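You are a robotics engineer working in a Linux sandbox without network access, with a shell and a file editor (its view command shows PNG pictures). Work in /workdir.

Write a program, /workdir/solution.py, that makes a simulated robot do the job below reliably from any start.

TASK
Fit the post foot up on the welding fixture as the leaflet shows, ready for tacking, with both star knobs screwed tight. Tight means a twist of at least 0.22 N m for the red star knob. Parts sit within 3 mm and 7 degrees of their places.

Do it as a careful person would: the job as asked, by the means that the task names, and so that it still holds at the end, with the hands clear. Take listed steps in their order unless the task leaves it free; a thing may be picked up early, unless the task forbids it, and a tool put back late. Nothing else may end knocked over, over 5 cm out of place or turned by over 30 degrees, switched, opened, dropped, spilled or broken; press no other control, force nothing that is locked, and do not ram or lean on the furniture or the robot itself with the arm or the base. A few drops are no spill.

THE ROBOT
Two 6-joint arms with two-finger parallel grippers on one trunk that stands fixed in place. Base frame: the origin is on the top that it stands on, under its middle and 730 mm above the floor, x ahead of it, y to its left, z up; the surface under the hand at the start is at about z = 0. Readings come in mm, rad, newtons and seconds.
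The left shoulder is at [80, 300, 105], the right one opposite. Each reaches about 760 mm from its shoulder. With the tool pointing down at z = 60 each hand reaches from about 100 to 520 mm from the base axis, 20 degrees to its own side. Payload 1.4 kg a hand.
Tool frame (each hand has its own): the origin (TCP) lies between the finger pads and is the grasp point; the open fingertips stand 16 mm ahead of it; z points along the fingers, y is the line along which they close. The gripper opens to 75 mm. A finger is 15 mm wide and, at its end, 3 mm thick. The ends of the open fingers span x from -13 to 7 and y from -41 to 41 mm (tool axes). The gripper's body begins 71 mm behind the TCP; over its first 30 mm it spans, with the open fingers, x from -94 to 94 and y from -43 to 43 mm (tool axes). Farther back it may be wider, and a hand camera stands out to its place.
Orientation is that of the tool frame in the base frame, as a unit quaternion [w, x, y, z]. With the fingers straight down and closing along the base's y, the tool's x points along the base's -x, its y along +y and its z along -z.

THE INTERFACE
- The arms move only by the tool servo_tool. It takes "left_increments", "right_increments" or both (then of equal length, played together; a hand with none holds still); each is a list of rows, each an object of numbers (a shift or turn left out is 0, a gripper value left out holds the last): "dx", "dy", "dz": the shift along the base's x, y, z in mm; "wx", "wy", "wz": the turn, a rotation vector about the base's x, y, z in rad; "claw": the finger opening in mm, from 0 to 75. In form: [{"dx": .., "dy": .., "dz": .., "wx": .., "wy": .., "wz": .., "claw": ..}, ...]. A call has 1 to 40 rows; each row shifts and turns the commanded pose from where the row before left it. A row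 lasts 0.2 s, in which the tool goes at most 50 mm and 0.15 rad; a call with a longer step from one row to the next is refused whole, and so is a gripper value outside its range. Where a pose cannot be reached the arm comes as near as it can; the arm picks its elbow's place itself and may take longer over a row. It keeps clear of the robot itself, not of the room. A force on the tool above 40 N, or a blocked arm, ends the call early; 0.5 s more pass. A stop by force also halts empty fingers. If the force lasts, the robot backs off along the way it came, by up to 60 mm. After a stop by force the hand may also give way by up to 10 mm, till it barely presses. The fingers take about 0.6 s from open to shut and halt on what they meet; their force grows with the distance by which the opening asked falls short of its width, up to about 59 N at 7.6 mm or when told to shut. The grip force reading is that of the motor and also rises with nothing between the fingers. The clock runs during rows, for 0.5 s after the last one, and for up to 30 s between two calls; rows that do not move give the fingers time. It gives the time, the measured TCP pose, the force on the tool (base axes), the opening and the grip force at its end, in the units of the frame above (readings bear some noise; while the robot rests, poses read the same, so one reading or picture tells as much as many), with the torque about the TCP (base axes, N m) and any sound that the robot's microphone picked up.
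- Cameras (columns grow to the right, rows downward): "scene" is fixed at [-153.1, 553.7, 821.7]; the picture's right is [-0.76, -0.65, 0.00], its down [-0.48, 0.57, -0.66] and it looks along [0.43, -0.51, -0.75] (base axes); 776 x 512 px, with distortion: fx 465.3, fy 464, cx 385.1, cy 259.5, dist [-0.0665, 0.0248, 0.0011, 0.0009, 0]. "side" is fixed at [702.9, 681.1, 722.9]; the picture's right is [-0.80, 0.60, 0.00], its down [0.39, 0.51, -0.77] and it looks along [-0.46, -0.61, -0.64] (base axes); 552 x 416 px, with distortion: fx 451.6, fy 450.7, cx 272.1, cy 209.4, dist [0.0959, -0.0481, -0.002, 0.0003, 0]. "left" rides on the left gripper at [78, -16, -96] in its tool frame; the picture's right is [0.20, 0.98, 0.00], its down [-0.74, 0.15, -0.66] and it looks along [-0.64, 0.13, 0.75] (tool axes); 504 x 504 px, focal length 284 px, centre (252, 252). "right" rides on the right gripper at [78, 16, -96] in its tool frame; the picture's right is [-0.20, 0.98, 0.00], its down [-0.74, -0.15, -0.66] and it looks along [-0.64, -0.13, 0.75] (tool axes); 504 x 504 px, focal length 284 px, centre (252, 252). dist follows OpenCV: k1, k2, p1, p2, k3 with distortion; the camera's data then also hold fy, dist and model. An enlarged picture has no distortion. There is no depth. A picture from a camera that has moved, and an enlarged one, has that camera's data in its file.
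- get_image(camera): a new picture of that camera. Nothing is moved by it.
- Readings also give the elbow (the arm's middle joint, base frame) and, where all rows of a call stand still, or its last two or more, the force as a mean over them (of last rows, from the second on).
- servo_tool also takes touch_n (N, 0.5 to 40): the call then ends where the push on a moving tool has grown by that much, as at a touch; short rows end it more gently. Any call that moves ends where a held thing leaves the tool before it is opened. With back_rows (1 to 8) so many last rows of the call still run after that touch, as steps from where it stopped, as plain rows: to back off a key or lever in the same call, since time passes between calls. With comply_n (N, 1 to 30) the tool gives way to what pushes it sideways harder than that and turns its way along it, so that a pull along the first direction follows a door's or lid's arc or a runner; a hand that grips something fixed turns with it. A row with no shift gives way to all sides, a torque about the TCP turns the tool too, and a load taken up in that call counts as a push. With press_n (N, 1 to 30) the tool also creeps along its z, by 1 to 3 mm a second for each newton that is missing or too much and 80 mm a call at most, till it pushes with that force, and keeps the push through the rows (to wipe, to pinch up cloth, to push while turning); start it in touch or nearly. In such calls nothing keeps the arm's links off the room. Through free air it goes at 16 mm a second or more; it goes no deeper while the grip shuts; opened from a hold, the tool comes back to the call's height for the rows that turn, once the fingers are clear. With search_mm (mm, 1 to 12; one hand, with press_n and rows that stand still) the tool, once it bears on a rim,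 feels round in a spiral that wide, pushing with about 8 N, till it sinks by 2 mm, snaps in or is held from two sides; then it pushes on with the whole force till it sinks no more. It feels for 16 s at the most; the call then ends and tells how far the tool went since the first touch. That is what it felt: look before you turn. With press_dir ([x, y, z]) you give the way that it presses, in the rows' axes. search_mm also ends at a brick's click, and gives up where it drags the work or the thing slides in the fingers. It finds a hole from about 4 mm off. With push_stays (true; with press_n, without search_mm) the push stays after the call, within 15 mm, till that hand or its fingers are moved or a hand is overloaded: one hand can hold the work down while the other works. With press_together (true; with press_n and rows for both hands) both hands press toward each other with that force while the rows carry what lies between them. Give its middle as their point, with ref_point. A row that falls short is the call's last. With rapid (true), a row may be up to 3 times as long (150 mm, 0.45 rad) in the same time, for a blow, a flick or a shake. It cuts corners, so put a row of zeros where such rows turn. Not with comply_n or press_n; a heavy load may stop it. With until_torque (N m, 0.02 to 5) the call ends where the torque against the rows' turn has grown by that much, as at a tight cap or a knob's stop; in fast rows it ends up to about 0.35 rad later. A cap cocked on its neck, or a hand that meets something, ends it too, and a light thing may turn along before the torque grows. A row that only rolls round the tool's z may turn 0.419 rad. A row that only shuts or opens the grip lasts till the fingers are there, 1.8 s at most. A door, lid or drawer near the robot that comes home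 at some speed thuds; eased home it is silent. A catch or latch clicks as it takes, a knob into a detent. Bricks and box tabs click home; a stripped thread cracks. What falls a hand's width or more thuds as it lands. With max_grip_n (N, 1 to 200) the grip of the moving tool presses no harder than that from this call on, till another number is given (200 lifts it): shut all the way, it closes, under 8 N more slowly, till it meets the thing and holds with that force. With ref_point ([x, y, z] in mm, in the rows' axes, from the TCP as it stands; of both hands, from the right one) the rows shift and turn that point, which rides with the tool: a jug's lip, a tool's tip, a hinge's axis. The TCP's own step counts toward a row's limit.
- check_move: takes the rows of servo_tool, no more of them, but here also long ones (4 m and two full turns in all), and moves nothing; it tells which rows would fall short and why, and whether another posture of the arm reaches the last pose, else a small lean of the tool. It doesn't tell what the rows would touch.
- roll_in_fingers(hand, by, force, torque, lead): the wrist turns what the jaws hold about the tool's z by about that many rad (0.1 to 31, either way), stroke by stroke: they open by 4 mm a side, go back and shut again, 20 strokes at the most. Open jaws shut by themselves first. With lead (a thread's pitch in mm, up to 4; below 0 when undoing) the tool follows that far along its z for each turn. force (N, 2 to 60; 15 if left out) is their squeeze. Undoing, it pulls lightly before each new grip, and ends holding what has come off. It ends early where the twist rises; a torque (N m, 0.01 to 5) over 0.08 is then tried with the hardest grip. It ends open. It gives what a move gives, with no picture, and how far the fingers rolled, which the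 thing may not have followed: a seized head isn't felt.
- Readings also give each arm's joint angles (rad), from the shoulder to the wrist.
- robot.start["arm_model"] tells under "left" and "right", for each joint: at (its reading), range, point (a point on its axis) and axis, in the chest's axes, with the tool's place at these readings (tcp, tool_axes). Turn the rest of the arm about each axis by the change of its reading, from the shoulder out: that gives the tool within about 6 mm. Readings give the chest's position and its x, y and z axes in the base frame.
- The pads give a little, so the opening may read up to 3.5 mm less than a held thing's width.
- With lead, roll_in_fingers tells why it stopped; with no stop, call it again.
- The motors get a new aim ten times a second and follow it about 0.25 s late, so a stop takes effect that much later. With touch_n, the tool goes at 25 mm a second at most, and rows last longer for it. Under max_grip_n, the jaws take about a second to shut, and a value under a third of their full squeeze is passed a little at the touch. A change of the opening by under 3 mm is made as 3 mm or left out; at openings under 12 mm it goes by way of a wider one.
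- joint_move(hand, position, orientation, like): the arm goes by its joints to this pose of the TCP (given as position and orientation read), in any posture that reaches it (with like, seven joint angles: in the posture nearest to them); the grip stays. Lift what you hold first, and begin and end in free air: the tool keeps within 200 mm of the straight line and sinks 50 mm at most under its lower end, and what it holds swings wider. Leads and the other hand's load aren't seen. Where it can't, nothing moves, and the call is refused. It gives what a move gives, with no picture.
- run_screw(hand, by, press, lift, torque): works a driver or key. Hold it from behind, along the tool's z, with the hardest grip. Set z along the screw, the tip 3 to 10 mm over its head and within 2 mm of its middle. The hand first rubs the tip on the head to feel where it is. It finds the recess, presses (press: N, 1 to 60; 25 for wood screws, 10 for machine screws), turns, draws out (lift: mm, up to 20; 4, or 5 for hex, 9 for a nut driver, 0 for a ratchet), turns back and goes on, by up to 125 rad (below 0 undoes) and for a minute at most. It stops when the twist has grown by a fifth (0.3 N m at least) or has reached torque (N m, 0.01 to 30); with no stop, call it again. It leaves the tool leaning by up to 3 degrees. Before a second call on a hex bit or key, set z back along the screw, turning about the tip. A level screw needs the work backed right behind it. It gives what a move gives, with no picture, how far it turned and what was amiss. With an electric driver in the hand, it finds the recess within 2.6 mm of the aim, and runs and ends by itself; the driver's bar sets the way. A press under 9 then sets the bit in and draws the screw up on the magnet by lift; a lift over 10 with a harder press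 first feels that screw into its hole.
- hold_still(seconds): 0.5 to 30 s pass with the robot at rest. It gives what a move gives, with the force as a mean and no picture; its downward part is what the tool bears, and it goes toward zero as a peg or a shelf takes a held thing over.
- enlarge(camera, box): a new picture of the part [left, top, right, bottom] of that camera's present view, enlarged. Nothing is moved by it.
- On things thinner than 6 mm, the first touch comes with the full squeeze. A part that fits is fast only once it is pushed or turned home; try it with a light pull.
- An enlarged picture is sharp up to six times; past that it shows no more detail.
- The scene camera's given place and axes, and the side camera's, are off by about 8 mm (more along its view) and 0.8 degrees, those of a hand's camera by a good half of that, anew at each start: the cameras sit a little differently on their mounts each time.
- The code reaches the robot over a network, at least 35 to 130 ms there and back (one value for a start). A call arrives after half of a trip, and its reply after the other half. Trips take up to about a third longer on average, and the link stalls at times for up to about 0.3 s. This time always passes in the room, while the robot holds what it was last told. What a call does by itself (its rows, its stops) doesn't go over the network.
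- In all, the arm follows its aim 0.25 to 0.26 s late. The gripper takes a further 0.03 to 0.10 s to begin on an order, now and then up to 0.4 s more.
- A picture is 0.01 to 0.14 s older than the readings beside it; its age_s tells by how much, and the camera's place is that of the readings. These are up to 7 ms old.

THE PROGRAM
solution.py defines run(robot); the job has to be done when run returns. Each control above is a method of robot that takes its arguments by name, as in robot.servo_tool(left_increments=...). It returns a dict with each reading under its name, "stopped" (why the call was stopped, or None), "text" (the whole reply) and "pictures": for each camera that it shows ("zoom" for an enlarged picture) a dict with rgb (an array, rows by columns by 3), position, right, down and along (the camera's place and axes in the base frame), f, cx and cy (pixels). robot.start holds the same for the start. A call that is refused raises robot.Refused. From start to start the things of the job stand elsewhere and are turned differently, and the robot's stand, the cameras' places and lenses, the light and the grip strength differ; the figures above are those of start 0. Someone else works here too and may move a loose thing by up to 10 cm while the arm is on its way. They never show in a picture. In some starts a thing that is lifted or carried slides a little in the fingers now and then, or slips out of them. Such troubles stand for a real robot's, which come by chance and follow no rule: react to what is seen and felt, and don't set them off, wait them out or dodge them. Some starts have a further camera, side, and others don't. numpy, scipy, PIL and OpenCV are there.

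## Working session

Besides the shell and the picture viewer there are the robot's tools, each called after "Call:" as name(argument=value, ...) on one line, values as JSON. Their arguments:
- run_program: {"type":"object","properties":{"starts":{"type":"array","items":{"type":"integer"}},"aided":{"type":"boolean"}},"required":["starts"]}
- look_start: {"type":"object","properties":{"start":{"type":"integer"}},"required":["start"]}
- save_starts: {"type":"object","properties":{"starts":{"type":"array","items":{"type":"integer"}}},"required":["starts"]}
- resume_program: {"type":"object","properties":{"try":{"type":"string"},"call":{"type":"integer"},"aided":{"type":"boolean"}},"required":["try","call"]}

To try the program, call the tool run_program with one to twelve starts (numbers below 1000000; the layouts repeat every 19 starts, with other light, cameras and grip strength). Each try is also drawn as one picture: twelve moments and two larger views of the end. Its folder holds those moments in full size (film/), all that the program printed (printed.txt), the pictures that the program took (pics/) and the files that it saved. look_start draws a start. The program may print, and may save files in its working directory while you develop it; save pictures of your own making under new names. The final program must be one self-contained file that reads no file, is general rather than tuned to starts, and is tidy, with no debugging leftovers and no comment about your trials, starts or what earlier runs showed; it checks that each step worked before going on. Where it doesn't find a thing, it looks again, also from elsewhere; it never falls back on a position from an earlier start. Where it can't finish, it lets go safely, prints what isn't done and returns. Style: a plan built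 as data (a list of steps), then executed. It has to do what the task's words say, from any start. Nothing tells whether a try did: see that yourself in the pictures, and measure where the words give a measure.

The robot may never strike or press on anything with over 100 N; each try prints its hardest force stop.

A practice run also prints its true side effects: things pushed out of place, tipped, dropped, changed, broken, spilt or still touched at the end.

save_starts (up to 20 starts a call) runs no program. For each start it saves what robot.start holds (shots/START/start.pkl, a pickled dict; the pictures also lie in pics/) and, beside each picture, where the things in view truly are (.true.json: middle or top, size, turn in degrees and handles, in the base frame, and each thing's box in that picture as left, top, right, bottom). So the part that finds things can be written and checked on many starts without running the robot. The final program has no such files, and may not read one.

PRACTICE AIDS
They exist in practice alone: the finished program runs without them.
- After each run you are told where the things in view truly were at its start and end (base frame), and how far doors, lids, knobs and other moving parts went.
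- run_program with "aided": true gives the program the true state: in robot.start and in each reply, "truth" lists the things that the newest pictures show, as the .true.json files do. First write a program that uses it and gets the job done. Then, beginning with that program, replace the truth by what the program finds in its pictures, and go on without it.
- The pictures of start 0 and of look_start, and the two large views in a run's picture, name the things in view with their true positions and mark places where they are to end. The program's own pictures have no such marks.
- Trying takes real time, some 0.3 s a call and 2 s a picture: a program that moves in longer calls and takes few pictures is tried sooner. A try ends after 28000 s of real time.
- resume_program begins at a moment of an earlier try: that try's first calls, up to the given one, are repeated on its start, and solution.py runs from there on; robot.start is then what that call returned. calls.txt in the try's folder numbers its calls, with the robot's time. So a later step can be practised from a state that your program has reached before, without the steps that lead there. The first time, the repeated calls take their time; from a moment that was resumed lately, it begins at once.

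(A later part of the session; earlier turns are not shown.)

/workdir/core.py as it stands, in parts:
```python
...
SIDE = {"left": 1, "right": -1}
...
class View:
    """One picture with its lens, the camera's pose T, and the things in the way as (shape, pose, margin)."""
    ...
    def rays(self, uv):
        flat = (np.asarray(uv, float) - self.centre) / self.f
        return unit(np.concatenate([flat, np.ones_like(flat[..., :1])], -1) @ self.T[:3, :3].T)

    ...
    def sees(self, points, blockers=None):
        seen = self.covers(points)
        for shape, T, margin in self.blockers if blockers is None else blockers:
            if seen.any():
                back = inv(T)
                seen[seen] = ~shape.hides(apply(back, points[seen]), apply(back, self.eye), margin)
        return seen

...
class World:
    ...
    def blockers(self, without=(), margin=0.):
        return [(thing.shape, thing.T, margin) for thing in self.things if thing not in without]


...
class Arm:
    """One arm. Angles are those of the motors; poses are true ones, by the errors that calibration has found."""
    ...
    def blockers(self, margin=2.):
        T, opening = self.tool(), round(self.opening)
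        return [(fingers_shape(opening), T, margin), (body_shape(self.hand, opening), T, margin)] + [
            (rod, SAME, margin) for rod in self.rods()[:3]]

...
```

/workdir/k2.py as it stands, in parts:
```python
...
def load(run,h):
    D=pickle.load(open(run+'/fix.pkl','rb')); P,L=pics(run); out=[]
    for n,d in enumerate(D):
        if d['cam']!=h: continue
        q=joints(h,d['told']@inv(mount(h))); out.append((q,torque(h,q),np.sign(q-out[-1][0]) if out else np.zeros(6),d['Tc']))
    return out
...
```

```bash
cd /workdir; cat src/d_parts.py src/e_vision.py
```

```text
# ---------------------------------------------------------------- the parts, the furniture and the hand

UPRIGHT = pose(R=np.array([EY, EZ, EX]).T)
PEG = [(2.6, -12), (4.1, -10.5), (4.1, 0)]
DECK = 24.


def box(x0, x1, y0, y1):
    return np.array([(x0, y0), (x1, y0), (x1, y1), (x0, y1)], float)


def tab(y):
    return [(y - 7, 0), (y - 7, -5.5), (y - 5.5, -7), (y + 5.5, -7), (y + 7, -5.5), (y + 7, 0)]


def plate(outline, pieces, pairs=()):
    """A 5 mm plate standing in the y-z plane; each of the pairs is a piece that it has on both sides."""
    pieces = list(pieces) + [np.array(piece) * [side, 1] for piece in pairs for side in (1, -1)]
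    return Shape().prism(np.array(outline, float), -2.5, 2.5, pieces=pieces, frame=UPRIGHT)


def gusset_shape():
    body = [(-14, 0), (14, 0), (14, 32), (4, 32), (-14, 8)]
    return plate(body[:1] + tab(0) + body[1:], [body, tab(0)])


def cheek_shape():
    horn = [(30, 48.3), (28.3, 50), (21.7, 50), (20, 48.3), (20, 25)]
    middle = [(14, 25), (14, 48.3), (12.3, 50)]
    return plate(mirrored(tab(16) + [(30, 0)] + horn + middle), [box(-30, 30, 0, 25), mirrored(middle)],
                 [tab(16), horn + [(30, 25)]])


def web_shape():
    middle, top = [(10.3, 0), (12, 1.7), (12, 25)], [(7, 50), (7, 57.5), (5.5, 59)]
    leg = [(18, 25), (18, 1.7), (19.7, 0), (23.3, 0), (25, 1.7)]
    return plate(mirrored(middle + leg + [(25, 50)] + top), [box(-25, 25, 25, 50), mirrored(middle), mirrored(top)],
                 [leg + [(25, 25)]])


def sole_shape():
    holes = [hole for s in (1, -1) for hole in (circle(5.6, 0, 60 * s), rectangle(6, 15, 0, 35 * s),
                                                rectangle(6, 15, 15, 16 * s), rectangle(6, 15, -15, 16 * s))]
    return Shape().prism(rectangle(50, 160), 0, 8, holes)


def crown_shape():
    return Shape().prism(rectangle(50, 70), 0, 6, [circle(11.3)] + [rectangle(15.3, 6.2, 0, y) for y in (17, -17)])


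def knob_shape():
    star = circle(1, sides=48) * (17 + 1.6 * np.cos((np.arange(48) + .5) * math.pi / 4))[:, None]
    shape = Shape().lathe([(7, 0), (7, 12)]).prism(star, 12, 22.5, pieces=[star[::8] * 1.02, circle(15.5, sides=12)])
    shape.rim(star * .9, 24, 1)
    shape.rim(circle(4.5), 24, 1, hole=True)
    shape.piece(circle(14, sides=6), 22, 24)
    return shape


def pipe_shape():
    shape = Shape().lathe([(9.2, 0), (10.6, 1.4), (10.6, 83.6), (9.2, 85)])
    shape.rim(circle(7.8), 85, 1, hole=True)
    shape.rim(circle(7.8), 0, -1, hole=True)
    return shape


def fixture_shape():
    shape = Shape(2.).prism(rectangle(156, 336), -16.3, 0)
    for i, j in itertools.product(range(-2, 3), range(-5, 6)):
        if (i, abs(j)) == (0, 3):
            shape.lathe([(4, 0), (4, 41), (3, 43)], 0, 30 * j)
        else:
            shape.rim(circle(4.8, 30 * i, 30 * j, 14), 0, 1, hole=True)
        if (abs(i), abs(j)) in ((0, 2), (0, 4), (1, 1)):
            shape.rim(circle(8.74, 30 * i, 30 * j), 0, 1, hole=True)
    return shape.finish()


class Kind:
    """A sort of part: its shape and colour, into how many like turns it divides about its z, which of its
    directions can point up when it lies free, and its grips as (closing axis, width, points between the pads)."""

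    def __init__(self, name, shape, colour, turns, ups, grips):
        self.name, self.shape, self.colour, self.grips = name, shape.finish(), colour, grips
        self.round, self.symmetries = turns == 24, yaws(turns)
        rests = [pose(R=align(unit(up), EZ)) for up in ups]
        self.rests = [shift(z=-apply(T, shape.corners)[:, 2].min()) @ T for T in rests]


BAR = Kind("rest bar", Shape().prism(rectangle(78, 16), 0, 15).lathe(PEG, 30).lathe(PEG, -30), None, 2, [EZ, EY, -EZ],
           [(EY, 16, [(x, 0, 8) for x in (-18, 0, 18)]), (EZ, 15, [(x, 0, 7.5) for x in (-10, 0, 10)])])
POST = Kind("heel post", Shape().lathe(PEG).lathe([(10, 0), (10, 23)]).lathe([(3.1, 23), (3.1, 27.3), (1.4, 29)]),
            "green", 24, [EZ, EX, (-.57, 0, -.82)], [(EY, 20, [(0, 0, z) for z in (5, 11, 17)])])
PIN = Kind("locating pin", Shape().lathe(PEG).lathe([(10, 0), (10, 15)]).lathe([(5.1, 15), (5.1, 27), (2.5, 35)]),
           "yellow", 24, [EZ, EX, (-.94, 0, -.35)], [(EY, 20, [(0, 0, z) for z in (4, 9)])])
SOLE = Kind("sole plate", sole_shape(), None, 2, [EZ], [(EX, 50, [(0, y, 4) for y in (-8, 0, 8)])])
STRAP = Kind("clamp strap", Shape().prism(box(-11, 11, -22, 38), 0, 12, [circle(4.8), circle(4, 0, 30)]), "blue", 1,
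             [EZ, EX], [(EX, 22, [(0, y, 6) for y in (-8, 8, 22)]), (EZ, 12, [(0, y, 6) for y in (-12, 15)])])
KNOB = Kind("star knob", knob_shape(), "red", 6, [EZ, -EZ, EY], [(EY, 33, [(0, 0, 17)])])
GUSSET = Kind("gusset plate", gusset_shape(), None, 1, [EX, -EX],
              [(EX, 5, [(0, 8, 22), (0, 5, 14), (0, -3, 10)]), (EY, 28, [(0, 0, 5)])])
CHEEK = Kind("cheek plate", cheek_shape(), None, 2, [EX],
             [(EX, 5, [(0, 0, 38), (0, 0, 28), (0, 20, 14), (0, -20, 14)]), (EY, 60, [(0, 0, 12), (0, 0, 24)])])
WEB = Kind("web plate", web_shape(), None, 2, [EX],
           [(EX, 5, [(0, y, 41) for y in (-12, 0, 12)]), (EY, 50, [(0, 0, 12), (0, 0, 26)])])
CROWN = Kind("crown plate", crown_shape(), None, 2, [EZ], [(EX, 50, [(0, y, 3) for y in (-10, 0, 10)])])
PIPE = Kind("socket pipe", pipe_shape(), None, 24, [EZ, EX], [(EY, 21.2, [(0, 0, z) for z in (22, 42, 66, 74)])])
FIXTURE = fixture_shape()

FINGER = [(16, 6.3, -5.5, 2.6), (-15, 8.7, -29, 5.6), (-40, 10.5, -47, 13.5), (-58, 11.5, -70, 19.5)]
MOUNTS = {hand: pose((78.4, -16.2 * s, -96.2), orthonormal(np.array(
    [[.203 * s, .979, 0], [-.7383, .1528 * s, -.657], [-.6432, .1335 * s, .754]]).T)) for hand, s in SIDE.items()}


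@functools.lru_cache(None)
def fingers_shape(opening, spacing=2.):
    """Both fingers, from their sections (z, front x, back x, thickness)."""
    shape = Shape(spacing)
    for side in (1, -1):
        shape.loft([[(x, side * (opening / 2 + t), z) for x, t in ((front, 0), (front, thick), (back, thick), (back, 0))]
                    for z, front, back, thick in FINGER])
    return shape.finish()


@functools.lru_cache(None)
def body_shape(hand, opening):
    """The hand behind its fingers, with the camera."""
    shape, half = Shape(16.), opening / 2
    for x0, x1, y0, y1, z0, z1 in ((-98, 12, half, half + 22, -71, -57), (-98, 12, -half - 22, -half, -71, -57),
                                   (-94, 4, -46, 46, -90, -66), (-96, -14, -32, 32, -195, -90)):
        shape.prism(box(x0, x1, y0, y1), z0, z1)
    shape.prism(rectangle(22, 22), -24, -1, frame=MOUNTS[hand])
    return shape.finish()


def leaflet_shape(width=420., length=297., lean=27.):
    """The leaflet's stand, with its origin in the middle of the board's foot."""
    board = turn(EY, lean - 90)
    strips = [box(s, s + length / 24, -width / 2, width / 2) for s in np.arange(24) * length / 24]
    shape = Shape(5.).prism(box(0, length, -width / 2, width / 2), -2, 0, pieces=strips, frame=board)
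    shape.piece(box(length * math.sin(lean * DEG), 185, -width / 2, width / 2), 0, 150)
    return shape.finish()


LEAFLET = leaflet_shape()


# ---------------------------------------------------------------- pictures and model fitting

def sample(image, uv):
    """The image's values at pixel places of any shape."""
    flat = uv.reshape(-1, 2).astype(np.float32)
    count = len(flat)
    grid = np.zeros((count // 1024 + 1, 1024, 2), np.float32)
    grid.reshape(-1, 2)[:count] = flat
    values = cv2.remap(image, grid, None, cv2.INTER_LINEAR, borderMode=cv2.BORDER_CONSTANT, borderValue=0)
    return values.reshape(-1, *image.shape[2:])[:count].reshape(uv.shape[:-1] + image.shape[2:])


class View:
    """One picture with its lens, the camera's pose T, and the things in the way as (shape, pose, margin)."""

    def __init__(self, picture):
        self.rgb, self.f = np.ascontiguousarray(picture["rgb"], np.uint8), float(picture["f"])
        self.centre = np.array([picture["cx"], picture["cy"]], float) - .5
        if "dist" in picture:
            lens = np.array([[self.f, 0, self.centre[0]], [0, picture.get("fy", self.f), self.centre[1]], [0, 0, 1]])
            even = np.array([[self.f, 0, self.centre[0]], [0, self.f, self.centre[1]], [0, 0, 1]])
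            self.rgb = cv2.undistort(self.rgb, lens, np.array(picture["dist"], float), None, even)
        axes = np.array([picture["right"], picture["down"], picture["along"]], float).T
        self.told = pose(picture["position"], orthonormal(axes))
        self.T, self.size, self.blockers, self.cache = self.told, np.array(self.rgb.shape[1::-1]), [], {}

    @property
    def eye(self):
        return self.T[:3, 3]

    def pixels(self, points):
        local = (points - self.eye) @ self.T[:3, :3]
        return local[..., :2] / np.maximum(local[..., 2:], 1e-3) * self.f + self.centre

    def rays(self, uv):
        flat = (np.asarray(uv, float) - self.centre) / self.f
        return unit(np.concatenate([flat, np.ones_like(flat[..., :1])], -1) @ self.T[:3, :3].T)

    def on_level(self, uv, z):
        rays = self.rays(uv)
        return self.eye + rays * (z - self.eye[2]) / np.minimum(rays[..., 2:], -1e-3)

    def scale(self, point):
        """Pixels to the millimetre at this point."""
        return self.f / max((point - self.eye) @ self.T[:3, 2], 1.)

    def covers(self, points, border=3):
        uv = self.pixels(points)
        return ((uv > border) & (uv < self.size - 1 - border)).all(-1)

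    def sees(self, points, blockers=None):
        seen = self.covers(points)
        for shape, T, margin in self.blockers if blockers is None else blockers:
            if seen.any():
                back = inv(T)
                seen[seen] = ~shape.hides(apply(back, points[seen]), apply(back, self.eye), margin)
        return seen

    def slopes(self):
        """Gradients of brightness and two colour differences, in units of the least that counts as an edge."""
        if "slopes" not in self.cache:
            tone = cv2.LUT(self.rgb, (255 * ((np.arange(256) + 6) / 261) ** .7).astype(np.float32))
            mix = np.array([[.33, .34, .33], [.45, -.45, 0], [.25, .25, -.5]], np.float32)
            tone = cv2.GaussianBlur(cv2.transform(tone, mix), (0, 0), .9)
            gx, gy = cv2.Sobel(tone, -1, 1, 0, scale=.125), cv2.Sobel(tone, -1, 0, 1, scale=.125)
            floor = max(.9, 3.2 * float(np.percentile(np.linalg.norm(gx[::3, ::3], axis=2), 40)))
            self.cache["slopes"] = gx / floor, gy / floor
        return self.cache["slopes"]

    def grain(self, blur):
        """Each pixel's edge direction as a doubled angle, about 1 long on a clear edge, smeared by blur."""
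        key = ("grain", round(2 * math.log2(max(blur, .7))))
        if key not in self.cache:
            gx, gy = self.slopes()
            xx, yy, xy = dot(gx, gx), dot(gy, gy), dot(gx, gy)
            energy = xx + yy
            around = cv2.GaussianBlur(energy, (0, 0), 2)
            field = np.dstack([xx - yy, 2 * xy]) / (.5 * energy + .7 * around + 1.2)[..., None]
            sigma = 2 ** (key[1] / 2)
            self.cache[key] = cv2.GaussianBlur(field, (0, 0), sigma) * math.hypot(1, sigma / 1.6)
        return self.cache[key]

    def peaks(self, uv, normals, reach):
        """Edges across each normal within reach pixels: their offsets, and weights from 0 to 1."""
        steps = np.arange(-math.ceil(reach) - 1, math.ceil(reach) + 1.5)
        places = uv[:, None] + normals[:, None] * steps[:, None]
        gx, gy = (sample(g, places) for g in self.slopes())
        nx, ny = normals[:, 0, None, None], normals[:, 1, None, None]
        across, along = np.linalg.norm(gx * nx + gy * ny, axis=2), np.linalg.norm(gx * ny - gy * nx, axis=2)
        before, here, after = across[:, :-2], across[:, 1:-1], across[:, 2:]
        strength = np.maximum(here - 1.3 * along[:, 1:-1], 0) * (here >= before) * (here > after)
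        offsets = steps[1:-1] + np.clip(.5 * (before - after) / np.minimum(before - 2 * here + after, -1e-6), -.5, .5)
        return offsets, strength ** 2 / (strength ** 2 + 1.) * (strength > .35)


class Outline:
    """The edges of a group of shapes that one view shows, in the frame of the pose T that carries the group."""

    def __init__(self, view, group, T, most=700):
        self.view, rows = view, []
        for shape, place in group:
            whole = T @ place
            edges = shape.edges(apply(inv(whole), view.eye))
            edges = edges[view.covers(apply(whole, edges[:, :3]))]
            R = place[:3, :3].T
            rows.append(np.c_[apply(place, edges[:, :3]), edges[:, 3:6] @ R, edges[:, 6:9] @ R, edges[:, 9]])
        rows = np.concatenate(rows)
        stride = len(rows) // (2 * most) + 1
        rows = rows[::stride]
        own = [(shape, T @ place, 0.) for shape, place in group]
        rows = rows[view.sees(apply(T, rows[:, :3] + .35 * rows[:, 6:9]), own + view.blockers)]
        self.points, self.steps, self.outward, self.outer = rows[:, :3], rows[:, 3:6], rows[:, 6:9], rows[:, 9] > 0
        self.stride = stride

    def project(self, T):
        """Pixel places, normals and lengths of the edge points."""
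        uv = self.view.pixels(apply(T, self.points))
        along = (self.view.pixels(apply(T, self.points + .1 * self.steps)) - uv) * 10
        length = np.linalg.norm(along, axis=1) + 1e-9
        return uv, np.c_[along[:, 1], -along[:, 0]] / length[:, None], np.minimum(length * self.stride, 15)

    def jacobian(self, T, normals):
        """How far each point moves along its normal for a nudge of T."""
        view, points = self.view, apply(T, self.points)
        local = (points - view.eye) @ view.T[:3, :3]
        push = np.c_[normals, -dot(normals, local[:, :2]) / local[:, 2]] * view.f / local[:, 2:] @ view.T[:3, :3].T
        return np.c_[push, cross(points - T[:3, 3], push)]

    def scores(self, T, nudges, blur):
        """How well the edges lie on the picture's for each of many nudges of T."""
        if not len(self.points):
            return np.zeros(len(nudges))
        uv, normals, length = self.project(T)
        pick = slice(None, None, len(uv) // 160 + 1)
        arms = self.points[pick] @ T[:3, :3].T
        swing = cross(nudges[:, None, 3:], arms)
        moved = arms + T[:3, 3] + nudges[:, None, :3] + swing + .5 * cross(nudges[:, None, 3:], swing)
        field = sample(self.view.grain(blur), self.view.pixels(moved))
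        nx, ny = normals[pick].T
        agreement = np.clip(field[..., 0] * (nx * nx - ny * ny) + field[..., 1] * 2 * nx * ny, -.3, 1)
        weight = length[pick] * np.where(self.outer[pick], 1, .7)
        return agreement @ weight / weight.sum()


class Fit:
    """A fitted pose T, the share of its edges found, their length in pixels, and the information on the pose."""

    def __init__(self, T, share=0., length=0., information=np.zeros((6, 6))):
        self.T, self.share, self.length, self.information = T, share, length, information


def spread(shift_mm, turn_degrees, R=np.eye(3)):
    """The covariance of a nudge, from its deviations along and about the axes R."""
    deviations = np.r_[np.ones(3) * shift_mm, np.ones(3) * turn_degrees * DEG]
    axes = np.kron(np.eye(2), R)
    return axes @ np.diag(deviations ** 2) @ axes.T


def refine(views, group, T, expected, covariance, reaches=(5, 3)):
    """Pull the pose T of a group of shapes onto the views' edges, held toward the expected pose."""
    prior, fit = np.linalg.inv(covariance), Fit(T)
    for round_, reach in enumerate(reaches):
        last = round_ == len(reaches) - 1
        found = []
        for view in views:
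            outline = Outline(view, group, T)
            if len(outline.points):
                uv, normals, length = outline.project(T)
                found.append((outline.jacobian(T, normals), length, *view.peaks(uv, normals, reach),
                              np.where(outline.outer, 1, .6)))
        if not found:
            return Fit(T)
        J, length, offsets, weights, worth = (np.concatenate(x) for x in zip(*found))
        d, pull = np.zeros(6), gap(T, expected)
        for width in np.geomspace(reach / 2, .7 if last else reach / 4, 6):
            miss = offsets - (J @ d)[:, None]
            likely = weights * np.exp(-.5 * (miss / width) ** 2)
            weight = likely.sum(1) / (likely.sum(1) + .25) * length / 30 / max(.45, width / 2) ** 2
            mean = (likely * miss).sum(1) / (likely.sum(1) + 1e-9)
            information = J.T @ (J * weight[:, None])
            d = d + np.linalg.solve(information + prior, J.T @ (weight * mean) + prior @ (pull - d))
        T = nudge(T, d)
        hit = (weights * np.exp(-.5 * ((offsets - (J @ d)[:, None]) / 1.2) ** 2)).max(1)
        fit = Fit(T, float(hit @ (length * worth) / (length @ worth)), float(hit @ length), information)
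    return fit


def surprise(T, expected, covariance):
    """The squared number of deviations by which T is off the expected pose."""
    d = gap(expected, T)
    return float(d @ np.linalg.solve(covariance, d))


NOISE = np.clip(np.random.default_rng(1).normal(size=(1500, 6)), -2.5, 2.5)


def locate(views, group, expected, covariance, tries=3):
    """Search round the expected pose as far as the covariance allows, then refine; the best fit."""
    outlines = [o for o in (Outline(view, group, expected) for view in views) if len(o.points) > 5]
    if not outlines:
        return Fit(expected)
    root = np.linalg.cholesky(covariance)
    motion = np.concatenate([o.jacobian(expected, o.project(expected)[1]) for o in outlines]) @ root
    _, sizes, modes = np.linalg.svd(motion / math.sqrt(len(motion)), full_matrices=False)
    seeds = [np.zeros(6)]
    if sizes[0] > 1.2:
        blur = max(1., np.prod(np.maximum(sizes[:3], 1)) ** (1 / 3) / 3.2)
        cloud = NOISE * 1.15 * np.where(sizes > .6 * blur, 1, 0)
        score = sum(o.scores(expected, cloud @ modes @ root.T, blur) for o in outlines) / len(outlines)
        score = score - .004 * dot(cloud, cloud)
        seeds = []
        for _ in range(tries):
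            best = cloud[np.argmax(score)]
            score = np.where(np.linalg.norm((cloud - best) * sizes, axis=1) < 1.6 * blur, -9, score)
            width = blur
            while width > 1.5:
                near = best + NOISE[:300] * np.minimum(width / np.maximum(sizes, 1e-6), .7) * .8
                width /= 2
                rating = sum(o.scores(expected, near @ modes @ root.T, width) for o in outlines) / len(outlines)
                best = near[np.argmax(rating - .004 * dot(near, near))]
            seeds.append(best @ modes @ root.T)
    fits = [refine(views, group, nudge(expected, seed), expected, covariance) for seed in seeds]
    return max(fits, key=lambda fit: fit.share - .004 * surprise(fit.T, expected, covariance))
```

```bash
cd /workdir; cat src/f_world.py src/g_arm.py src/h_survey.py
```

```text
# ---------------------------------------------------------------- what is known of the table

class Trouble(Exception):
    """Something did not go as meant; the step has to be looked at and tried anew."""


class Thing:
    """A part or a piece of furniture at the pose T."""

    def __init__(self, shape, T, kind=None, name=None):
        self.shape, self.T, self.kind, self.name = shape, T, kind, name or kind.name
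        self.holder, self.step = None, None

    @property
    def middle(self):
        return apply(self.T, self.shape.middle)


class Relief:
    """A height map of things, grown by each of the margins, to test many points at once."""

    CORNER, CELL, SIZE, MARGINS = np.array([-150., -825.]), 1.5, (620, 1130), (1.5, 4.5, 9.)

    def __init__(self, things):
        heights = np.full(self.SIZE, -99, np.float32)
        slabs = [apply(thing.T, piece) for thing in things for piece in thing.shape.pieces]
        for slab in sorted(slabs, key=lambda corners: corners[:, 2].max()):
            outline = cv2.convexHull(((slab[:, :2] - self.CORNER) / self.CELL * 16).astype(np.int32)[:, ::-1].copy())
            cv2.fillConvexPoly(heights, outline, float(slab[:, 2].max()), shift=4)
        self.maps = []
        for margin in self.MARGINS:
            disc = cv2.getStructuringElement(cv2.MORPH_ELLIPSE, (2 * round(margin / self.CELL) + 1,) * 2)
            self.maps.append(np.maximum(cv2.dilate(heights, disc), 0) + margin * .6)

    def room(self, points):
        """For each point, how many of the margins it keeps."""
        cells = np.clip((points[..., :2] - self.CORNER) / self.CELL + .5, 0, np.array(self.SIZE) - 1).astype(np.int32)
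        index = cells[..., 0] * self.SIZE[1] + cells[..., 1]
        return sum((points[..., 2] > heights.ravel()[index]).astype(np.int8) for heights in self.maps)

    def height(self, points):
        cells = np.clip((points[..., :2] - self.CORNER) / self.CELL + .5, 0, np.array(self.SIZE) - 1).astype(np.int32)
        return self.maps[-1][cells[..., 0], cells[..., 1]]


class World:
    def __init__(self):
        self.things, self.fixture, self.kept = [], None, (None, None)
        self.unseen = 85.
        self.add(Shape().lathe([(50, 0), (50, 300)]).finish(), SAME, name="mast")
        for hand in SIDE:
            self.add(Shape().prism(rectangle(76, 204), 0, 8).finish(), pose(shoulder(hand)), name="arm's foot")

    def add(self, shape, T, kind=None, name=None):
        self.things.append(Thing(shape, T, kind, name))
        return self.things[-1]

    def standing(self, without=None):
        return [thing for thing in self.things if thing.holder is None and thing is not without]

    def relief(self, without=None):
        things = self.standing(without)
        key = b"".join(thing.T.tobytes() for thing in things)
        if self.kept[0] != key:
            self.kept = key, Relief(things)
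        return self.kept[1]

    def blockers(self, without=(), margin=0.):
        return [(thing.shape, thing.T, margin) for thing in self.things if thing not in without]


# ---------------------------------------------------------------- the arms

FRICTION = np.array([3.7, 17, -15, 10, 12, 10]) / 1000
ROW_KEYS = ("dx", "dy", "dz", "wx", "wy", "wz")
ERROR_SPREAD = np.r_[[6.] * 3, [1.5 * DEG] * 3, [2 * DEG] * 3, [3 * DEG, 5 * DEG], [4.] * 3, [.4 * DEG] * 3]


@functools.lru_cache(None)
def hand_points(hand, opening):
    """Points all over the hand, and how many margins each has to keep."""
    fingers = fingers_shape(opening, 5.)
    tips = fingers.corners[fingers.corners[:, 2] > 0]
    points = np.r_[tips, fingers.samples[:, :3], body_shape(hand, opening).samples[:, :3]]
    points = points[(points[:, 2] > -125) | (points[:, 2] < -190)]
    return points, np.where(points[:, 2] < -25, 2, 1)


class Arm:
    """One arm. Angles are those of the motors; poses are true ones, by the errors that calibration has found."""

    def __init__(self, robot, hand, world):
        self.robot, self.hand, self.world, self.other = robot, hand, world, None
        self.load, self.grasp = None, None
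        self.set_errors(np.zeros(len(ERROR_SPREAD)))
        self.note(robot.start)
        self.command = self.reading

    def set_errors(self, errors):
        """The errors are a nudge of the arm's foot, offsets of five joints, and a nudge of the camera."""
        foot = pose(shoulder(self.hand))
        self.errors, self.base = errors, nudge(foot, errors[:6]) @ inv(foot)
        self.offsets, self.mount = np.r_[0, errors[6:11]], nudge(MOUNTS[self.hand], errors[11:])

    def note(self, reply):
        self.reading = pose(reply[self.hand + "_position"], from_quaternion(reply[self.hand + "_orientation"]))
        self.q, self.opening = joints(self.hand, self.reading), reply[self.hand + "_gripper_width"]
        self.force = np.array(reply[self.hand + "_contact_force"])
        if self.load:
            self.load.T = self.tool() @ inv(self.grasp)

    def tool(self, q=None):
        return self.base @ forward(self.hand, (self.q if q is None else q) + self.offsets)

    def solve(self, T):
        return joints(self.hand, inv(self.base) @ T) - self.offsets

    def camera_jacobian(self, q):
        """The camera's pose, and its nudge for each of the errors."""
        T, points, axes = chain(self.hand, q + self.offsets)
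        T = self.base @ T
        camera = T @ self.mount
        points = np.r_[[apply(self.base, shoulder(self.hand))] * 3, apply(self.base, points[1:]), [camera[:3, 3]] * 3]
        axes = np.r_[np.eye(3), axes[1:] @ self.base[:3, :3].T, T[:3, :3].T]
        turns = np.c_[cross(axes, camera[:3, 3] - points), axes]
        return camera, np.r_[np.eye(3, 6), turns[:8], np.c_[T[:3, :3].T, np.zeros((3, 3))], turns[8:]].T

    def rods(self, q=None):
        p = apply(self.base, chain(self.hand, self.q if q is None else q)[1])
        return [Rod(p[..., a, :], p[..., b, :], radius) for a, b, radius in ((0, 1, 44), (1, 2, 44), (2, 3, 48), (3, 4, 40))]

    def blockers(self, margin=2.):
        T, opening = self.tool(), round(self.opening)
        return [(fingers_shape(opening), T, margin), (body_shape(self.hand, opening), T, margin)] + [
            (rod, SAME, margin) for rod in self.rods()[:3]]

    def room(self, q, opening, relief, extra=None):
        """For each of a stack of postures, the margins that the hand keeps: 0 is too few, 3 is all."""
        points, needed = hand_points(self.hand, round(opening))
        if extra is not None:
            points, needed = np.r_[points, extra], np.r_[needed, np.ones(len(extra), int)]
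        placed = apply(self.tool(q).astype(np.float32), points.astype(np.float32))
        kept = relief.room(placed)
        near = np.min([rod.distance(placed[:, ::4]).min(1) for rod in self.rods(q)[:2]], 0)
        return kept.min(1) * (kept >= needed).all(1) * (near > 6)

    # -------- moving

    def call(self, control, **arguments):
        try:
            reply = getattr(self.robot, control)(**arguments)
        except self.robot.Refused as refusal:
            raise Trouble(f"{control} was refused: {refusal}")
        self.note(reply)
        self.other.note(reply)
        return reply

    def send(self, path, claw=None, **options):
        """Play a row for each posture of the path; why it was stopped, if it was."""
        rows = []
        for target in forward(self.hand, np.array(path)):
            d = gap(self.command, target)
            count = int(max(norm(d[:3]) / 48, norm(d[3:]) / .145)) + 1
            step = np.r_[(d[:3] / count).round(1), (d[3:] / count).round(3)]
            for _ in range(count):
                rows.append(dict(zip(ROW_KEYS, step.tolist())))
                self.command = nudge(self.command, step)
        if claw is not None:
            rows[0]["claw"] = float(np.clip(claw, 0, 75))
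        for first in range(0, len(rows), 40):
            stopped = self.call("servo_tool", **{self.hand + "_increments": rows[first:first + 40]}, **options)["stopped"]
            if stopped:
                self.command = self.reading
                return stopped

    @property
    def aim(self):
        return joints(self.hand, self.command)

    def line(self, start, end, step=12.):
        """Postures along the straight line between two postures, without the first."""
        A = self.tool(start)
        d = gap(A, self.tool(end))
        count = int(max(norm(d[:3]), norm(d[3:]) * 200) / step) + 1
        path = self.solve(np.array([nudge(A, d * (i + 1) / count) for i in range(count)]))
        return list(np.where(slack(path)[:, None] > 0, path, np.linspace(start, end, count + 1)[1:]))

    def glide(self, q, step=12., claw=None, landing=False):
        """Go straight to a posture. A landing ends in a dying shake that frees the joints from their friction."""
        if not slack(q) > -.02:
            raise Trouble("a pose is out of reach")
        self.follow(self.line(self.aim, q, step), claw, landing)

    def follow(self, path, claw=None, landing=False):
        shake = [path[-1] + FRICTION * size * (-1) ** i for i, size in enumerate(np.linspace(1.6, 0, 14))]
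        stopped = self.send(path + shake if landing else path, claw)
        if stopped:
            raise Trouble(f"the {self.hand} arm was stopped: {stopped}")
        if landing:
            self.miss = gap(self.command, self.reading)
            self.command = nudge(self.command, self.miss * (1 if norm(self.miss[:3]) > 1.5 else .5))

    def settle(self, q, within=1.2, step=12., claw=None):
        for _ in range(4):
            self.glide(q, step, claw, landing=True)
            if norm(self.miss[:3]) < within and norm(self.miss[3:]) < .01 * within:
                return

    def raised(self, q, height):
        """The posture up to that much straight above q; where the reach ends, the shoulder lifts the rest."""
        T = self.tool(q)
        for share in (1, .75, .5, .25, 0):
            above = self.solve(shift(z=height * share) @ T) if share else q.copy()
            if slack(above) > .02 or not share:
                above[1] -= height * (1 - share) / max(norm(T[:2, 3] - shoulder(self.hand)[:2]), 150)
                return above

    def route(self, goal, opening):
        """A path up, across and down that clears all known things."""
        relief, start = self.world.relief(), self.aim
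        held = apply(inv(self.grasp), self.load.shape.corners) if self.load else None
        points = hand_points(self.hand, round(opening))[0]
        points = points if held is None else np.r_[points, held]
        for up, down in sorted(itertools.product((0, 25, 50, 85, 130, 190), repeat=2), key=sum):
            a, b = self.raised(start, up), self.raised(goal, down)
            dense = np.linspace(a, b, int(np.abs(b - a).max() / .02) + 2)
            placed = apply(self.tool(dense), points)
            travelled = np.linalg.norm(placed[:, 0] - placed[0, 0], axis=1)
            to_go = np.linalg.norm(placed[:, 0] - placed[-1, 0], axis=1)
            needed = np.minimum(np.minimum(travelled, to_go) * .4, 16)
            if ((placed[..., 2] - np.maximum(relief.height(placed), self.world.unseen)).min(1) > needed).all() and self.room(dense, opening, relief, held).all():
                break
        else:
            raise Trouble("no clear path")
        pace = .07 if self.load else .11
        count = int(1.4 * max(np.abs(b - a).max(), np.abs(b - a)[3:].sum() / 1.5) / pace) + 2
        across = [a + (b - a) * (1 - math.cos(math.pi * (i + 1) / count)) / 2 for i in range(count)]
        return (self.line(start, a, 20.) + [a] if up else []) + across + ([b] + self.line(b, goal, 15.) if down else [])

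    def travel(self, q, claw=None, landing=False):
        self.follow(self.route(q, max(self.opening, claw or 0)), claw, landing)

    def stand_by(self):
        """Draw back out of the other arm's way."""
        q = joints(self.hand, pose(shoulder(self.hand)) @ turn(EZ, 40 * SIDE[self.hand]) @ shift(200, 0, 190) @ turn(EY, -20) @ DOWN)
        if np.abs(self.aim - q).max() > .1:
            self.travel(q)

    # -------- looking

    def look(self, point=None, span=None):
        """A picture from this hand; given a point, enlarged to show a span of so many millimetres round it."""
        camera = self.tool() @ self.mount
        local = apply(inv(camera), point) if point is not None else None
        half = 252 if local is None else int(np.clip(142 * span / max(local[2], 1), 70, 252))
        if half > 235:
            reply = self.robot.get_image(camera=self.hand)
        else:
            u, v = np.clip(local[:2] / local[2] * 284 + 252, half, 504 - half).astype(int).tolist()
            reply = self.robot.enlarge(camera=self.hand, box=[u - half, v - half, u + half, v + half])
        view = View(next(iter(reply["pictures"].values())))
        view.arm, view.q, view.opening, view.T = self, self.q, self.opening, camera
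        view.other_q, view.other_opening = self.other.q, self.other.opening
        view.hands = view.blockers = self.blockers() + self.other.blockers(6.)
        return view


# ---------------------------------------------------------------- calibration and survey

RINGS = np.array([(-30, -30), (30, -30), (30, 30), (-30, 30), (0, -60), (0, 60)], float)
CAMERA_NOISE = spread(.45, .14)


def lever(offset):
    """Turns a nudge of one pose into the same motion as a nudge of a pose that far from it."""
    A = np.eye(6)
    A[:3, 3:] = np.cross(np.eye(3), offset).T
    return A


def ring_poses(view):
    """Places of the fixture at which its white and yellow rings would fall on bright rings in the picture."""
    x, y = np.meshgrid(np.arange(60, 620, 1.5), np.arange(-520, 520, 1.5), indexing="ij")
    grey = cv2.cvtColor(view.rgb, cv2.COLOR_RGB2GRAY).astype(np.float32)
    flat = np.sqrt(sample(grey, view.pixels(np.dstack([x, y, np.full(x.shape, DECK)]))))
    around = lambda radius: [np.roll(flat, tuple((offset / 1.5).round().astype(int)), (0, 1)) for offset in circle(radius, sides=10)]
    ringed = np.sort(around(6.8), 0)[1] - np.maximum(flat, np.sort(around(13), 0)[-2])
    peaks = np.argwhere((ringed > .7) & (ringed == cv2.dilate(ringed, np.ones((11, 11)))))
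    peaks = peaks[np.argsort(-ringed[tuple(peaks.T)])[:16]]
    spots, found = np.c_[x[tuple(peaks.T)], y[tuple(peaks.T)]], []
    for (a, b), (i, j) in itertools.product(itertools.combinations(spots, 2), itertools.permutations(range(4), 2)):
        if abs(norm(b - a) / norm(RINGS[j] - RINGS[i]) - 1) < .15:
            model, seen = RINGS @ [1, 1j], spots @ [1, 1j]
            factor = ((b - a) @ [1, 1j]) / (model[j] - model[i])
            centre = a @ [1, 1j] - factor * model[i]
            misses = np.abs(centre + factor * model[:, None] - seen).min(1)
            if (misses < 7).sum() >= 5:
                angle = (np.angle(factor, deg=True) + 90) % 180 - 90
                found.append((np.minimum(misses, 7).sum(), shift(centre.real, centre.imag, DECK) @ turn(EZ, angle)))
    return [T for _, T in sorted(found, key=lambda entry: entry[0])[:1]]


class Calibration:
    """Finds both arms' errors and the fixture's place from pictures of the fixture and of the fingers."""

    def __init__(self, arms, fixture):
        self.arms, self.fixture, self.first = arms, fixture, fixture.T
        self.sightings, self.mounts, self.count = [], {}, len(ERROR_SPREAD)
        self.prior = np.diag(1 / np.r_[ERROR_SPREAD, ERROR_SPREAD, 40, 40, .2] ** 2)
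        self.x, self.covariance = np.zeros(len(self.prior)), np.linalg.inv(self.prior)

    def jacobian(self, arm, q):
        """The camera's pose, and its nudge against the fixture for each unknown."""
        camera, own = arm.camera_jacobian(q)
        J, first = np.zeros((6, len(self.x))), self.arms.index(arm) * self.count
        J[:, first:first + self.count] = own
        J[:, -3:] = -lever(camera[:3, 3] - self.fixture.T[:3, 3])[:, [0, 1, 5]]
        return camera, J

    def doubt(self, arm, q):
        J = self.jacobian(arm, q)[1]
        return J @ self.covariance @ J.T + CAMERA_NOISE

    def add(self, view):
        """Learn from this picture, if it shows the fixture well."""
        F, group = self.fixture.T, [(FIXTURE, SAME)]
        A = lever(F[:3, 3] - view.eye)
        doubt = A @ self.doubt(view.arm, view.q) @ A.T
        if view.sees(apply(F, FIXTURE.samples[::20, :3])).mean() < .3:
            return False
        if np.trace(doubt[:2, :2]) < 40:
            fits = [locate([view], group, F, 2 * doubt, tries=2)]
        else:
            fits = [locate([view], group, T @ S, spread([5, 5, 8], 2.5), tries=5) for T in ring_poses(view)
                    for S in yaws(2) if (T @ S)[:3, 0] @ F[:3, 0] > 0]
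        if not fits or fits[0].share < .5 or fits[0].length < 600:
            return False
        information = A.T @ fits[0].information @ A
        self.sightings.append((view.arm, view.q, inv(fits[0].T) @ view.T,
                               np.linalg.solve(np.eye(6) + information @ CAMERA_NOISE, information)))
        self.solve()
        return True

    def solve(self):
        for _ in range(3):
            H, g = self.prior.copy(), -self.prior @ self.x
            for arm, q, camera, information in self.sightings:
                modelled, J = self.jacobian(arm, q)
                miss = gap(modelled, self.fixture.T @ camera)
                weight = 1 if len(self.sightings) < 12 else min(1, 25 / (miss @ information @ miss + 1e-9)) ** .5
                H, g = H + weight * J.T @ information @ J, g + weight * J.T @ information @ miss
            for arm, (mount, information) in self.mounts.items():
                part = slice(self.arms.index(arm) * self.count + 11, (self.arms.index(arm) + 1) * self.count)
                H[part, part] += information
                g[part] += information @ gap(arm.mount, mount)
            self.covariance = np.linalg.inv(H)
            self.x = self.x + self.covariance @ g
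            self.fixture.T = nudge(self.first, np.r_[self.x[-3:-1], 0, 0, 0, self.x[-1]])
            for i, arm in enumerate(self.arms):
                arm.set_errors(self.x[i * self.count:(i + 1) * self.count])


def lookouts(arm):
    """High postures from which the hand's camera looks down on the table."""
    radii, tilts = np.meshgrid((150, 220, 300, 370), (0, 14))
    q = []
    for radius, tilt in zip(radii.ravel(), tilts.ravel()):
        heights = np.arange(180, 110, -5)
        column = joints("left", np.array([shift(60 + radius, 300, z) @ turn(EY, -tilt) @ DOWN for z in heights]))
        q += list(column[slack(column) > .1][:1])
    return np.array([[yaw * DEG, *planar[1:4], side * DEG, roll * DEG] for planar in q for yaw in range(-105, 106, 15)
                     for side, roll in ((0, 0), (0, 45), (0, -45), (0, 90), (0, -90), (22, 80), (-22, -80), (-22, 80), (22, -80))])


def in_sight(cameras, points):
    """For each camera pose and point, whether the point shows above the fingers, large and not too slantwise."""
    offsets = points - cameras[:, None, :3, 3].astype(np.float32)
    local = offsets @ cameras[:, :3, :3].astype(np.float32)
    across, down = local[..., 0] / local[..., 2], local[..., 1] / local[..., 2]
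    steep = -offsets[..., 2] > .55 * np.linalg.norm(offsets, axis=-1)
    return (local[..., 2] > 0) & (local[..., 2] < 370) & (np.abs(across) < .8) & (down > -.8) & (down < .08) & steep


class Survey:
    """Chooses and takes the pictures that calibrate the arms and show the table."""

    def __init__(self, arms, world):
        self.arms, self.world, self.views, self.calibration = arms, world, [], None
        self.lookouts = {arm: lookouts(arm) for arm in arms}

    def free_lookouts(self, arm, floor=105):
        """The lookouts at which the hand is clear of all known things and above any loose part."""
        q = self.lookouts[arm]
        points = apply(arm.tool(q), hand_points(arm.hand, 75)[0][::3])
        clear = (points[..., 2] > np.maximum(self.world.relief().height(points) + 30, floor)).all(1)
        clear &= (points[..., 1] * SIDE[arm.hand] > -120).all(1)
        return q[clear][arm.room(q[clear], 75, self.world.relief()) == 3]

    def take(self, arm, q, landing=False):
        arm.other.stand_by()
        arm.travel(q, claw=75, landing=landing)
        self.views.append(arm.look())
        return self.views[-1]

    def find_fixture(self):
        for yaw, arm in itertools.product((-30, -58, 0, 35), self.arms):
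            T = pose(shoulder(arm.hand)) @ turn(EZ, yaw * SIDE[arm.hand]) @ shift(190, 0, 135) @ DOWN
            view = self.take(arm, arm.solve(T))
            for T in ring_poses(view):
                if locate([view], [(FIXTURE, SAME)], T, spread([5, 5, 8], 2.5), tries=5).share > .5:
                    self.world.fixture = self.world.add(FIXTURE, T, name="fixture")
                    self.calibration = Calibration(self.arms, self.world.fixture)
                    self.calibration.add(view)
                    return
        raise Trouble("the fixture was not found")

    def calibrate(self, arm, count=7):
        """Look at the fixture from the postures that teach the most."""
        calibration, q = self.calibration, self.free_lookouts(arm)
        marks = apply(self.world.fixture.T, np.c_[np.r_[RINGS, 2 * RINGS], np.zeros(12)])
        offsets = marks - (arm.tool(q) @ arm.mount)[:, None, :3, 3]
        local = offsets @ (arm.tool(q) @ arm.mount)[:, :3, :3]
        shown = (local[..., 2] > 0) & (np.abs(local[..., 0]) < .75 * local[..., 2]) & (np.abs(local[..., 1] + .33 * local[..., 2]) < .42 * local[..., 2])
        merit = shown.mean(1) - np.linalg.norm(offsets, axis=2).mean(1) / 700
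        q, learned = list(q[np.argsort(-merit)[:max(40, int((merit > merit.max() - .3).sum()))]]), 0
        for _ in range(2 * count):
            gain = [np.linalg.slogdet(calibration.doubt(arm, posture))[1] for posture in q]
            known = any(sighting[0] is arm for sighting in calibration.sightings)
            learned += calibration.add(self.take(arm, q.pop(int(np.argmax(gain)) if known else 0), landing=True))
            if learned == count:
                return
        raise Trouble(f"the {arm.hand} arm could not be calibrated")

    def cover(self, points, times=2, known=()):
        """New pictures, so that with the known ones each point of the table is seen that many times."""
        choices = [(arm, q) for arm in self.arms for q in self.free_lookouts(arm)]
        cameras = np.array([arm.tool(q) @ arm.mount for arm, q in choices])
        shown = in_sight(cameras, points.astype(np.float32))
        needed = times - sum(in_sight(view.T[None], points)[0].astype(int) for view in known) + np.zeros(len(points), int)
        chosen = []
        while True:
            gains = shown @ np.maximum(needed, 0).astype(np.float32)
            best = int(np.argmax(gains))
            if gains[best] < max(1, len(points) / 70):
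                break
            chosen.append(choices[best])
            needed = needed - shown[best]
            shown[np.linalg.norm(cameras[:, :3, 3] - cameras[best, :3, 3], axis=1) < 60] = False
        chosen.sort(key=lambda choice: (choice[0].hand, choice[1][0] * SIDE[choice[0].hand]))
        return [self.take(arm, q) for arm, q in chosen]

    def update(self):
        """Give all pictures the camera poses that the calibration now has."""
        for view in self.views:
            moved = view.arm.tool(view.q) @ view.arm.mount
            view.T = moved
```

```bash
cd /workdir; cat x3.py t1.py log0.py sh.py dbg.py build.py
```

```text
import time
def table_points(step=25.):
    x,y=np.meshgrid(np.arange(30,641,step),np.arange(-640,761,step),indexing='ij'); P=np.c_[x.ravel(),y.ravel(),0*x.ravel()+15]
    r=np.min([np.linalg.norm(P-shoulder(h),axis=1) for h in SIDE],0)
    return P[(r<590)&(r>70)&(np.linalg.norm(P,axis=1)>70)]
def run(robot):
    robot=Logger(robot); world=World(); arms=[Arm(robot,h,world) for h in SIDE]; arms[0].other,arms[1].other=arms[1],arms[0]
    S=Survey(arms,world); t0=time.time()
    try:
        S.find_fixture(); print('fixture',fmt(gap(SAME,world.fixture.T)),len(S.views),time.time()-t0)
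        guess=world.add(leaflet_shape(540),world.fixture.T@shift(190,-20,-DECK),name='leaflet')
        for arm in arms:
            S.calibrate(arm); print(arm.hand,len(S.views),arm.errors[:3].round(1),np.degrees(arm.errors[3:11]).round(1),arm.errors[11:14].round(1),time.time()-t0)
        S.update(); P=table_points(); P=P[(np.abs(apply(inv(world.fixture.T),P))[:,:2]>[70,160]).any(1)]
        P=P[(apply(inv(guess.T),P)[:,0]<90)|(np.abs(apply(inv(guess.T),P)[:,1])>190)]
        for v in S.cover(P,2,S.views): S.calibration.add(v)
        S.update(); print('fixture',fmt(gap(SAME,world.fixture.T)),len(S.views),len(S.calibration.sightings),time.time()-t0,time.process_time())
        for arm in arms: arm.stand_by()
    finally:
        pickle.dump(dict(F=world.fixture and world.fixture.T,errors=[a.errors for a in arms],cov=S.calibration and S.calibration.covariance,
          sightings=S.calibration and [(a.hand,q,c,i) for a,q,c,i in S.calibration.sightings],truth=[t for n,k,r in robot.log for t in r.get('truth',[])],
          views=[dict(pic=dict(rgb=v.rgb,f=v.f,cx=v.centre[0]+.5,cy=v.centre[1]+.5,position=v.told[:3,3],right=v.told[:3,0],down=v.told[:3,1],along=v.told[:3,2]),hand=v.arm.hand,q=v.q,oq=v.other_q,opening=v.opening) for v in S.views]),open('survey.pkl','wb'))
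from dbg import *
import time
class R: start=pickle.load(open('shots/0/start.pkl','rb'))
world=World(); arms=[Arm(R,h,world) for h in SIDE]; arms[0].other,arms[1].other=arms[1],arms[0]
for run in('runs/007_start0',):
    P,L=pics(run); D=pickle.load(open(run+'/fix.pkl','rb'))
    for (i,k,p),d in list(zip(P,D))[::3]:
        v=View(p); a=arms[k['camera']=='right']; a.note(L[i-1][2]); v.blockers=a.blockers(); t=time.time(); Ts=ring_poses(v); t1=time.time()
        if Ts:
            f=locate([v],[(FIXTURE,SAME)],Ts[0],spread([5,5,8],2.5),tries=5); print(i,round(t1-t,2),round(time.time()-t1,2),round(f.share,2),fmt(gap(v.told@inv(d['Tc']),f.T)))
        else: print(i,'none')
S=Survey(arms,world); print([len(S.lookouts[a]) for a in arms],[len(S.free_lookouts(a)) for a in arms])
import pickle
class Logger:
    def __init__(s,robot):
        s._r=robot; s.start=robot.start; s.Refused=robot.Refused; s.log=[('start',{},robot.start)]
    def __getattr__(s,n):
        f=getattr(s._r,n)
        def g(**k):
            r=f(**k); s.log.append((n,k,r)); return r
        return g
    def save(s):
        pickle.dump(s.log,open('log.pkl','wb'))
def fmt(d): return str(np.r_[d[:3],np.degrees(d[3:])].round(2))
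np.set_printoptions(linewidth=200,suppress=True)
import pickle,cv2,numpy as np,glob,sys
def last(): return sorted(glob.glob('runs/*'))[-1]
def pics(run):
    L=pickle.load(open(run+'/log.pkl','rb'))
    return [(i,k,list(r['pictures'].values())[0]) for i,(n,k,r) in enumerate(L) if n in('get_image','enlarge')],L
def sheet(ims,cols,name='v/a.png',gamma=1.,scale=1.,labels=None):
    H=max(i.shape[0] for i in ims);W=max(i.shape[1] for i in ims); rows=-(-len(ims)//cols)
    M=np.zeros((rows*H,cols*W,3),np.uint8)
    for k,i in enumerate(ims):
        i=(255*(i/255.)**gamma).astype(np.uint8) if gamma!=1 else i.copy()
        if labels: cv2.putText(i,str(labels[k]),(4,16),0,.5,(255,255,0),1,cv2.LINE_AA)
        M[k//cols*H:k//cols*H+i.shape[0],k%cols*W:k%cols*W+i.shape[1]]=i
    if scale!=1: M=cv2.resize(M,None,fx=scale,fy=scale,interpolation=cv2.INTER_AREA if scale<1 else cv2.INTER_CUBIC)
    cv2.imwrite(name,M[:,:,::-1])
from core import *
from sh import *
np.set_printoptions(linewidth=200,suppress=True)
def draw(view,items,scale=1.,gamma=.7,crop=None):
    im=(255*(view.rgb/255.)**gamma).astype(np.uint8)
    if scale!=1: im=cv2.resize(im,None,fx=scale,fy=scale,interpolation=cv2.INTER_CUBIC)
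    allp=[]
    for it in items:
        g,T=it[:2]; g=[(g,np.eye(4))] if isinstance(g,Shape) else g
        o=Outline(view,g,T,5000)
        if not len(o.points): continue
        uv,n,l=o.project(T); off,w=view.peaks(uv,n,2); hit=(w*np.exp(-.5*(off/1.2)**2)).max(1); allp.append(uv)
        for p,h in zip((uv+.5)*scale-.5,hit): cv2.circle(im,tuple(int(x) for x in np.round(p*16)),9,(it[2] if len(it)>2 else (0,255,0)) if h>.4 else (255,0,255),-1,cv2.LINE_AA,4)
    if crop and allp:
        p=np.concatenate(allp); c=(p.min(0)+p.max(0))/2*scale
        im=cv2.getRectSubPix(im,(crop,crop),tuple(float(int(x))+.5 for x in c))
    return im
def fmt(d): return str(np.r_[d[:3],np.degrees(d[3:])].round(2))
def fitdims(make,dims,free,obs,rounds=(4,3,2,2),sd=1.5):
    """obs: list of (view,T,cov). Fits named dims and each pose."""
    dims=dict(dims); Ts=[o[1] for o in obs]; d0=dict(dims)
    for reach in rounds:
        sh=make(**dims); var=[make(**{**dims,k:dims[k]+1e-3}) for k in free]
        n=len(free); N=n+6*len(obs); rows=[]
        for i,(v,T0,cov,*rest) in enumerate(obs):
            T=Ts[i]; eye=apply(inv(T),v.eye); E=sh.edges(eye)
            keep=v.sees(apply(T,E[:,:3]+.35*E[:,6:9]),[(sh,T,0.)]+v.blockers)
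            o=Outline.__new__(Outline); o.view=v;o.points=E[keep,:3];o.steps=E[keep,3:6];o.stride=1
            uv,nr,l=o.project(T); J=np.zeros((len(uv),N)); J[:,n+6*i:n+6*i+6]=o.jacobian(T,nr)
            for k,s2 in enumerate(var):
                E2=s2.edges(eye)
                if len(E2)==len(E): J[:,k]=dot(v.pixels(apply(T,E2[keep,:3]))-uv,nr)/1e-3
            rows.append((J,l,*v.peaks(uv,nr,reach)))
        J,l,off,w=(np.concatenate(x) for x in zip(*rows))
        P=np.zeros((N,N));pull=np.zeros(N);P[:n,:n]=np.eye(n)/sd**2; pull[:n]=[d0[k]-dims[k] for k in free]
        for i,(v,T0,cov,*rest) in enumerate(obs):
            s=slice(n+6*i,n+6*i+6);P[s,s]=np.linalg.inv(cov);pull[s]=gap(Ts[i],rest[0] if rest else T0)
        d=np.zeros(N)
        for width in np.geomspace(reach/2,max(.7,reach/4),6):
            miss=off-(J@d)[:,None]; lk=w*np.exp(-.5*(miss/width)**2)
            wt=lk.sum(1)/(lk.sum(1)+.25)*l/30/.25; mean=(lk*miss).sum(1)/(lk.sum(1)+1e-9)
            H=J.T@(J*wt[:,None])+P; d+=np.linalg.solve(H,J.T@(wt*mean)+P@(pull-d))
        for k,name in enumerate(free): dims[name]+=d[k]
        Ts=[nudge(T,d[n+6*i:n+6*i+6]) for i,T in enumerate(Ts)]
    s=np.sqrt(np.diag(np.linalg.inv(H)))
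    print(' '.join(f'{k}={dims[k]:.2f}({s[i]:.2f})' for i,k in enumerate(free)))
    return dims,Ts
import glob,sys
def build(extra=(),out='solution.py',upto='z'):
    fs=[f for f in sorted(glob.glob('src/*.py')) if f[4]<=upto]
    open(out,'w').write(''.join(open(f).read() for f in fs+list(extra)))
if __name__=='__main__':
    build(sys.argv[2:],upto=sys.argv[1]); build(out='core.py')
```

View /workdir/start0/pics/000_scene.png

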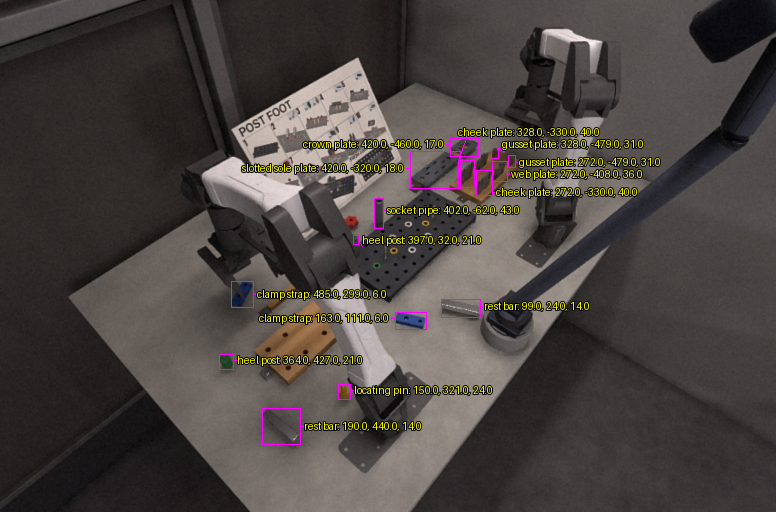

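```bash
cd /workdir; cat > t2.py <<'E'
from dbg import *
class R: start=pickle.load(open('shots/0/start.pkl','rb'))
world=World(); arms=[Arm(R,h,world) for h in SIDE]; arms[0].other,arms[1].other=arms[1],arms[0]
a=arms[0]; v=View(R.start['pictures']['left']); u=np.dstack(np.meshgrid(np.arange(5,500,10),np.arange(5,500,10))).reshape(-1,2); P=v.eye+v.rays(u)*200
for b in a.blockers(): print(type(b[0]).__name__, v.sees(P,[b]).mean())
E
python3 t2.py
```

```text
Shape 0.8152
Shape 0.0
Rod 1.0
Rod 1.0
Rod 1.0
```

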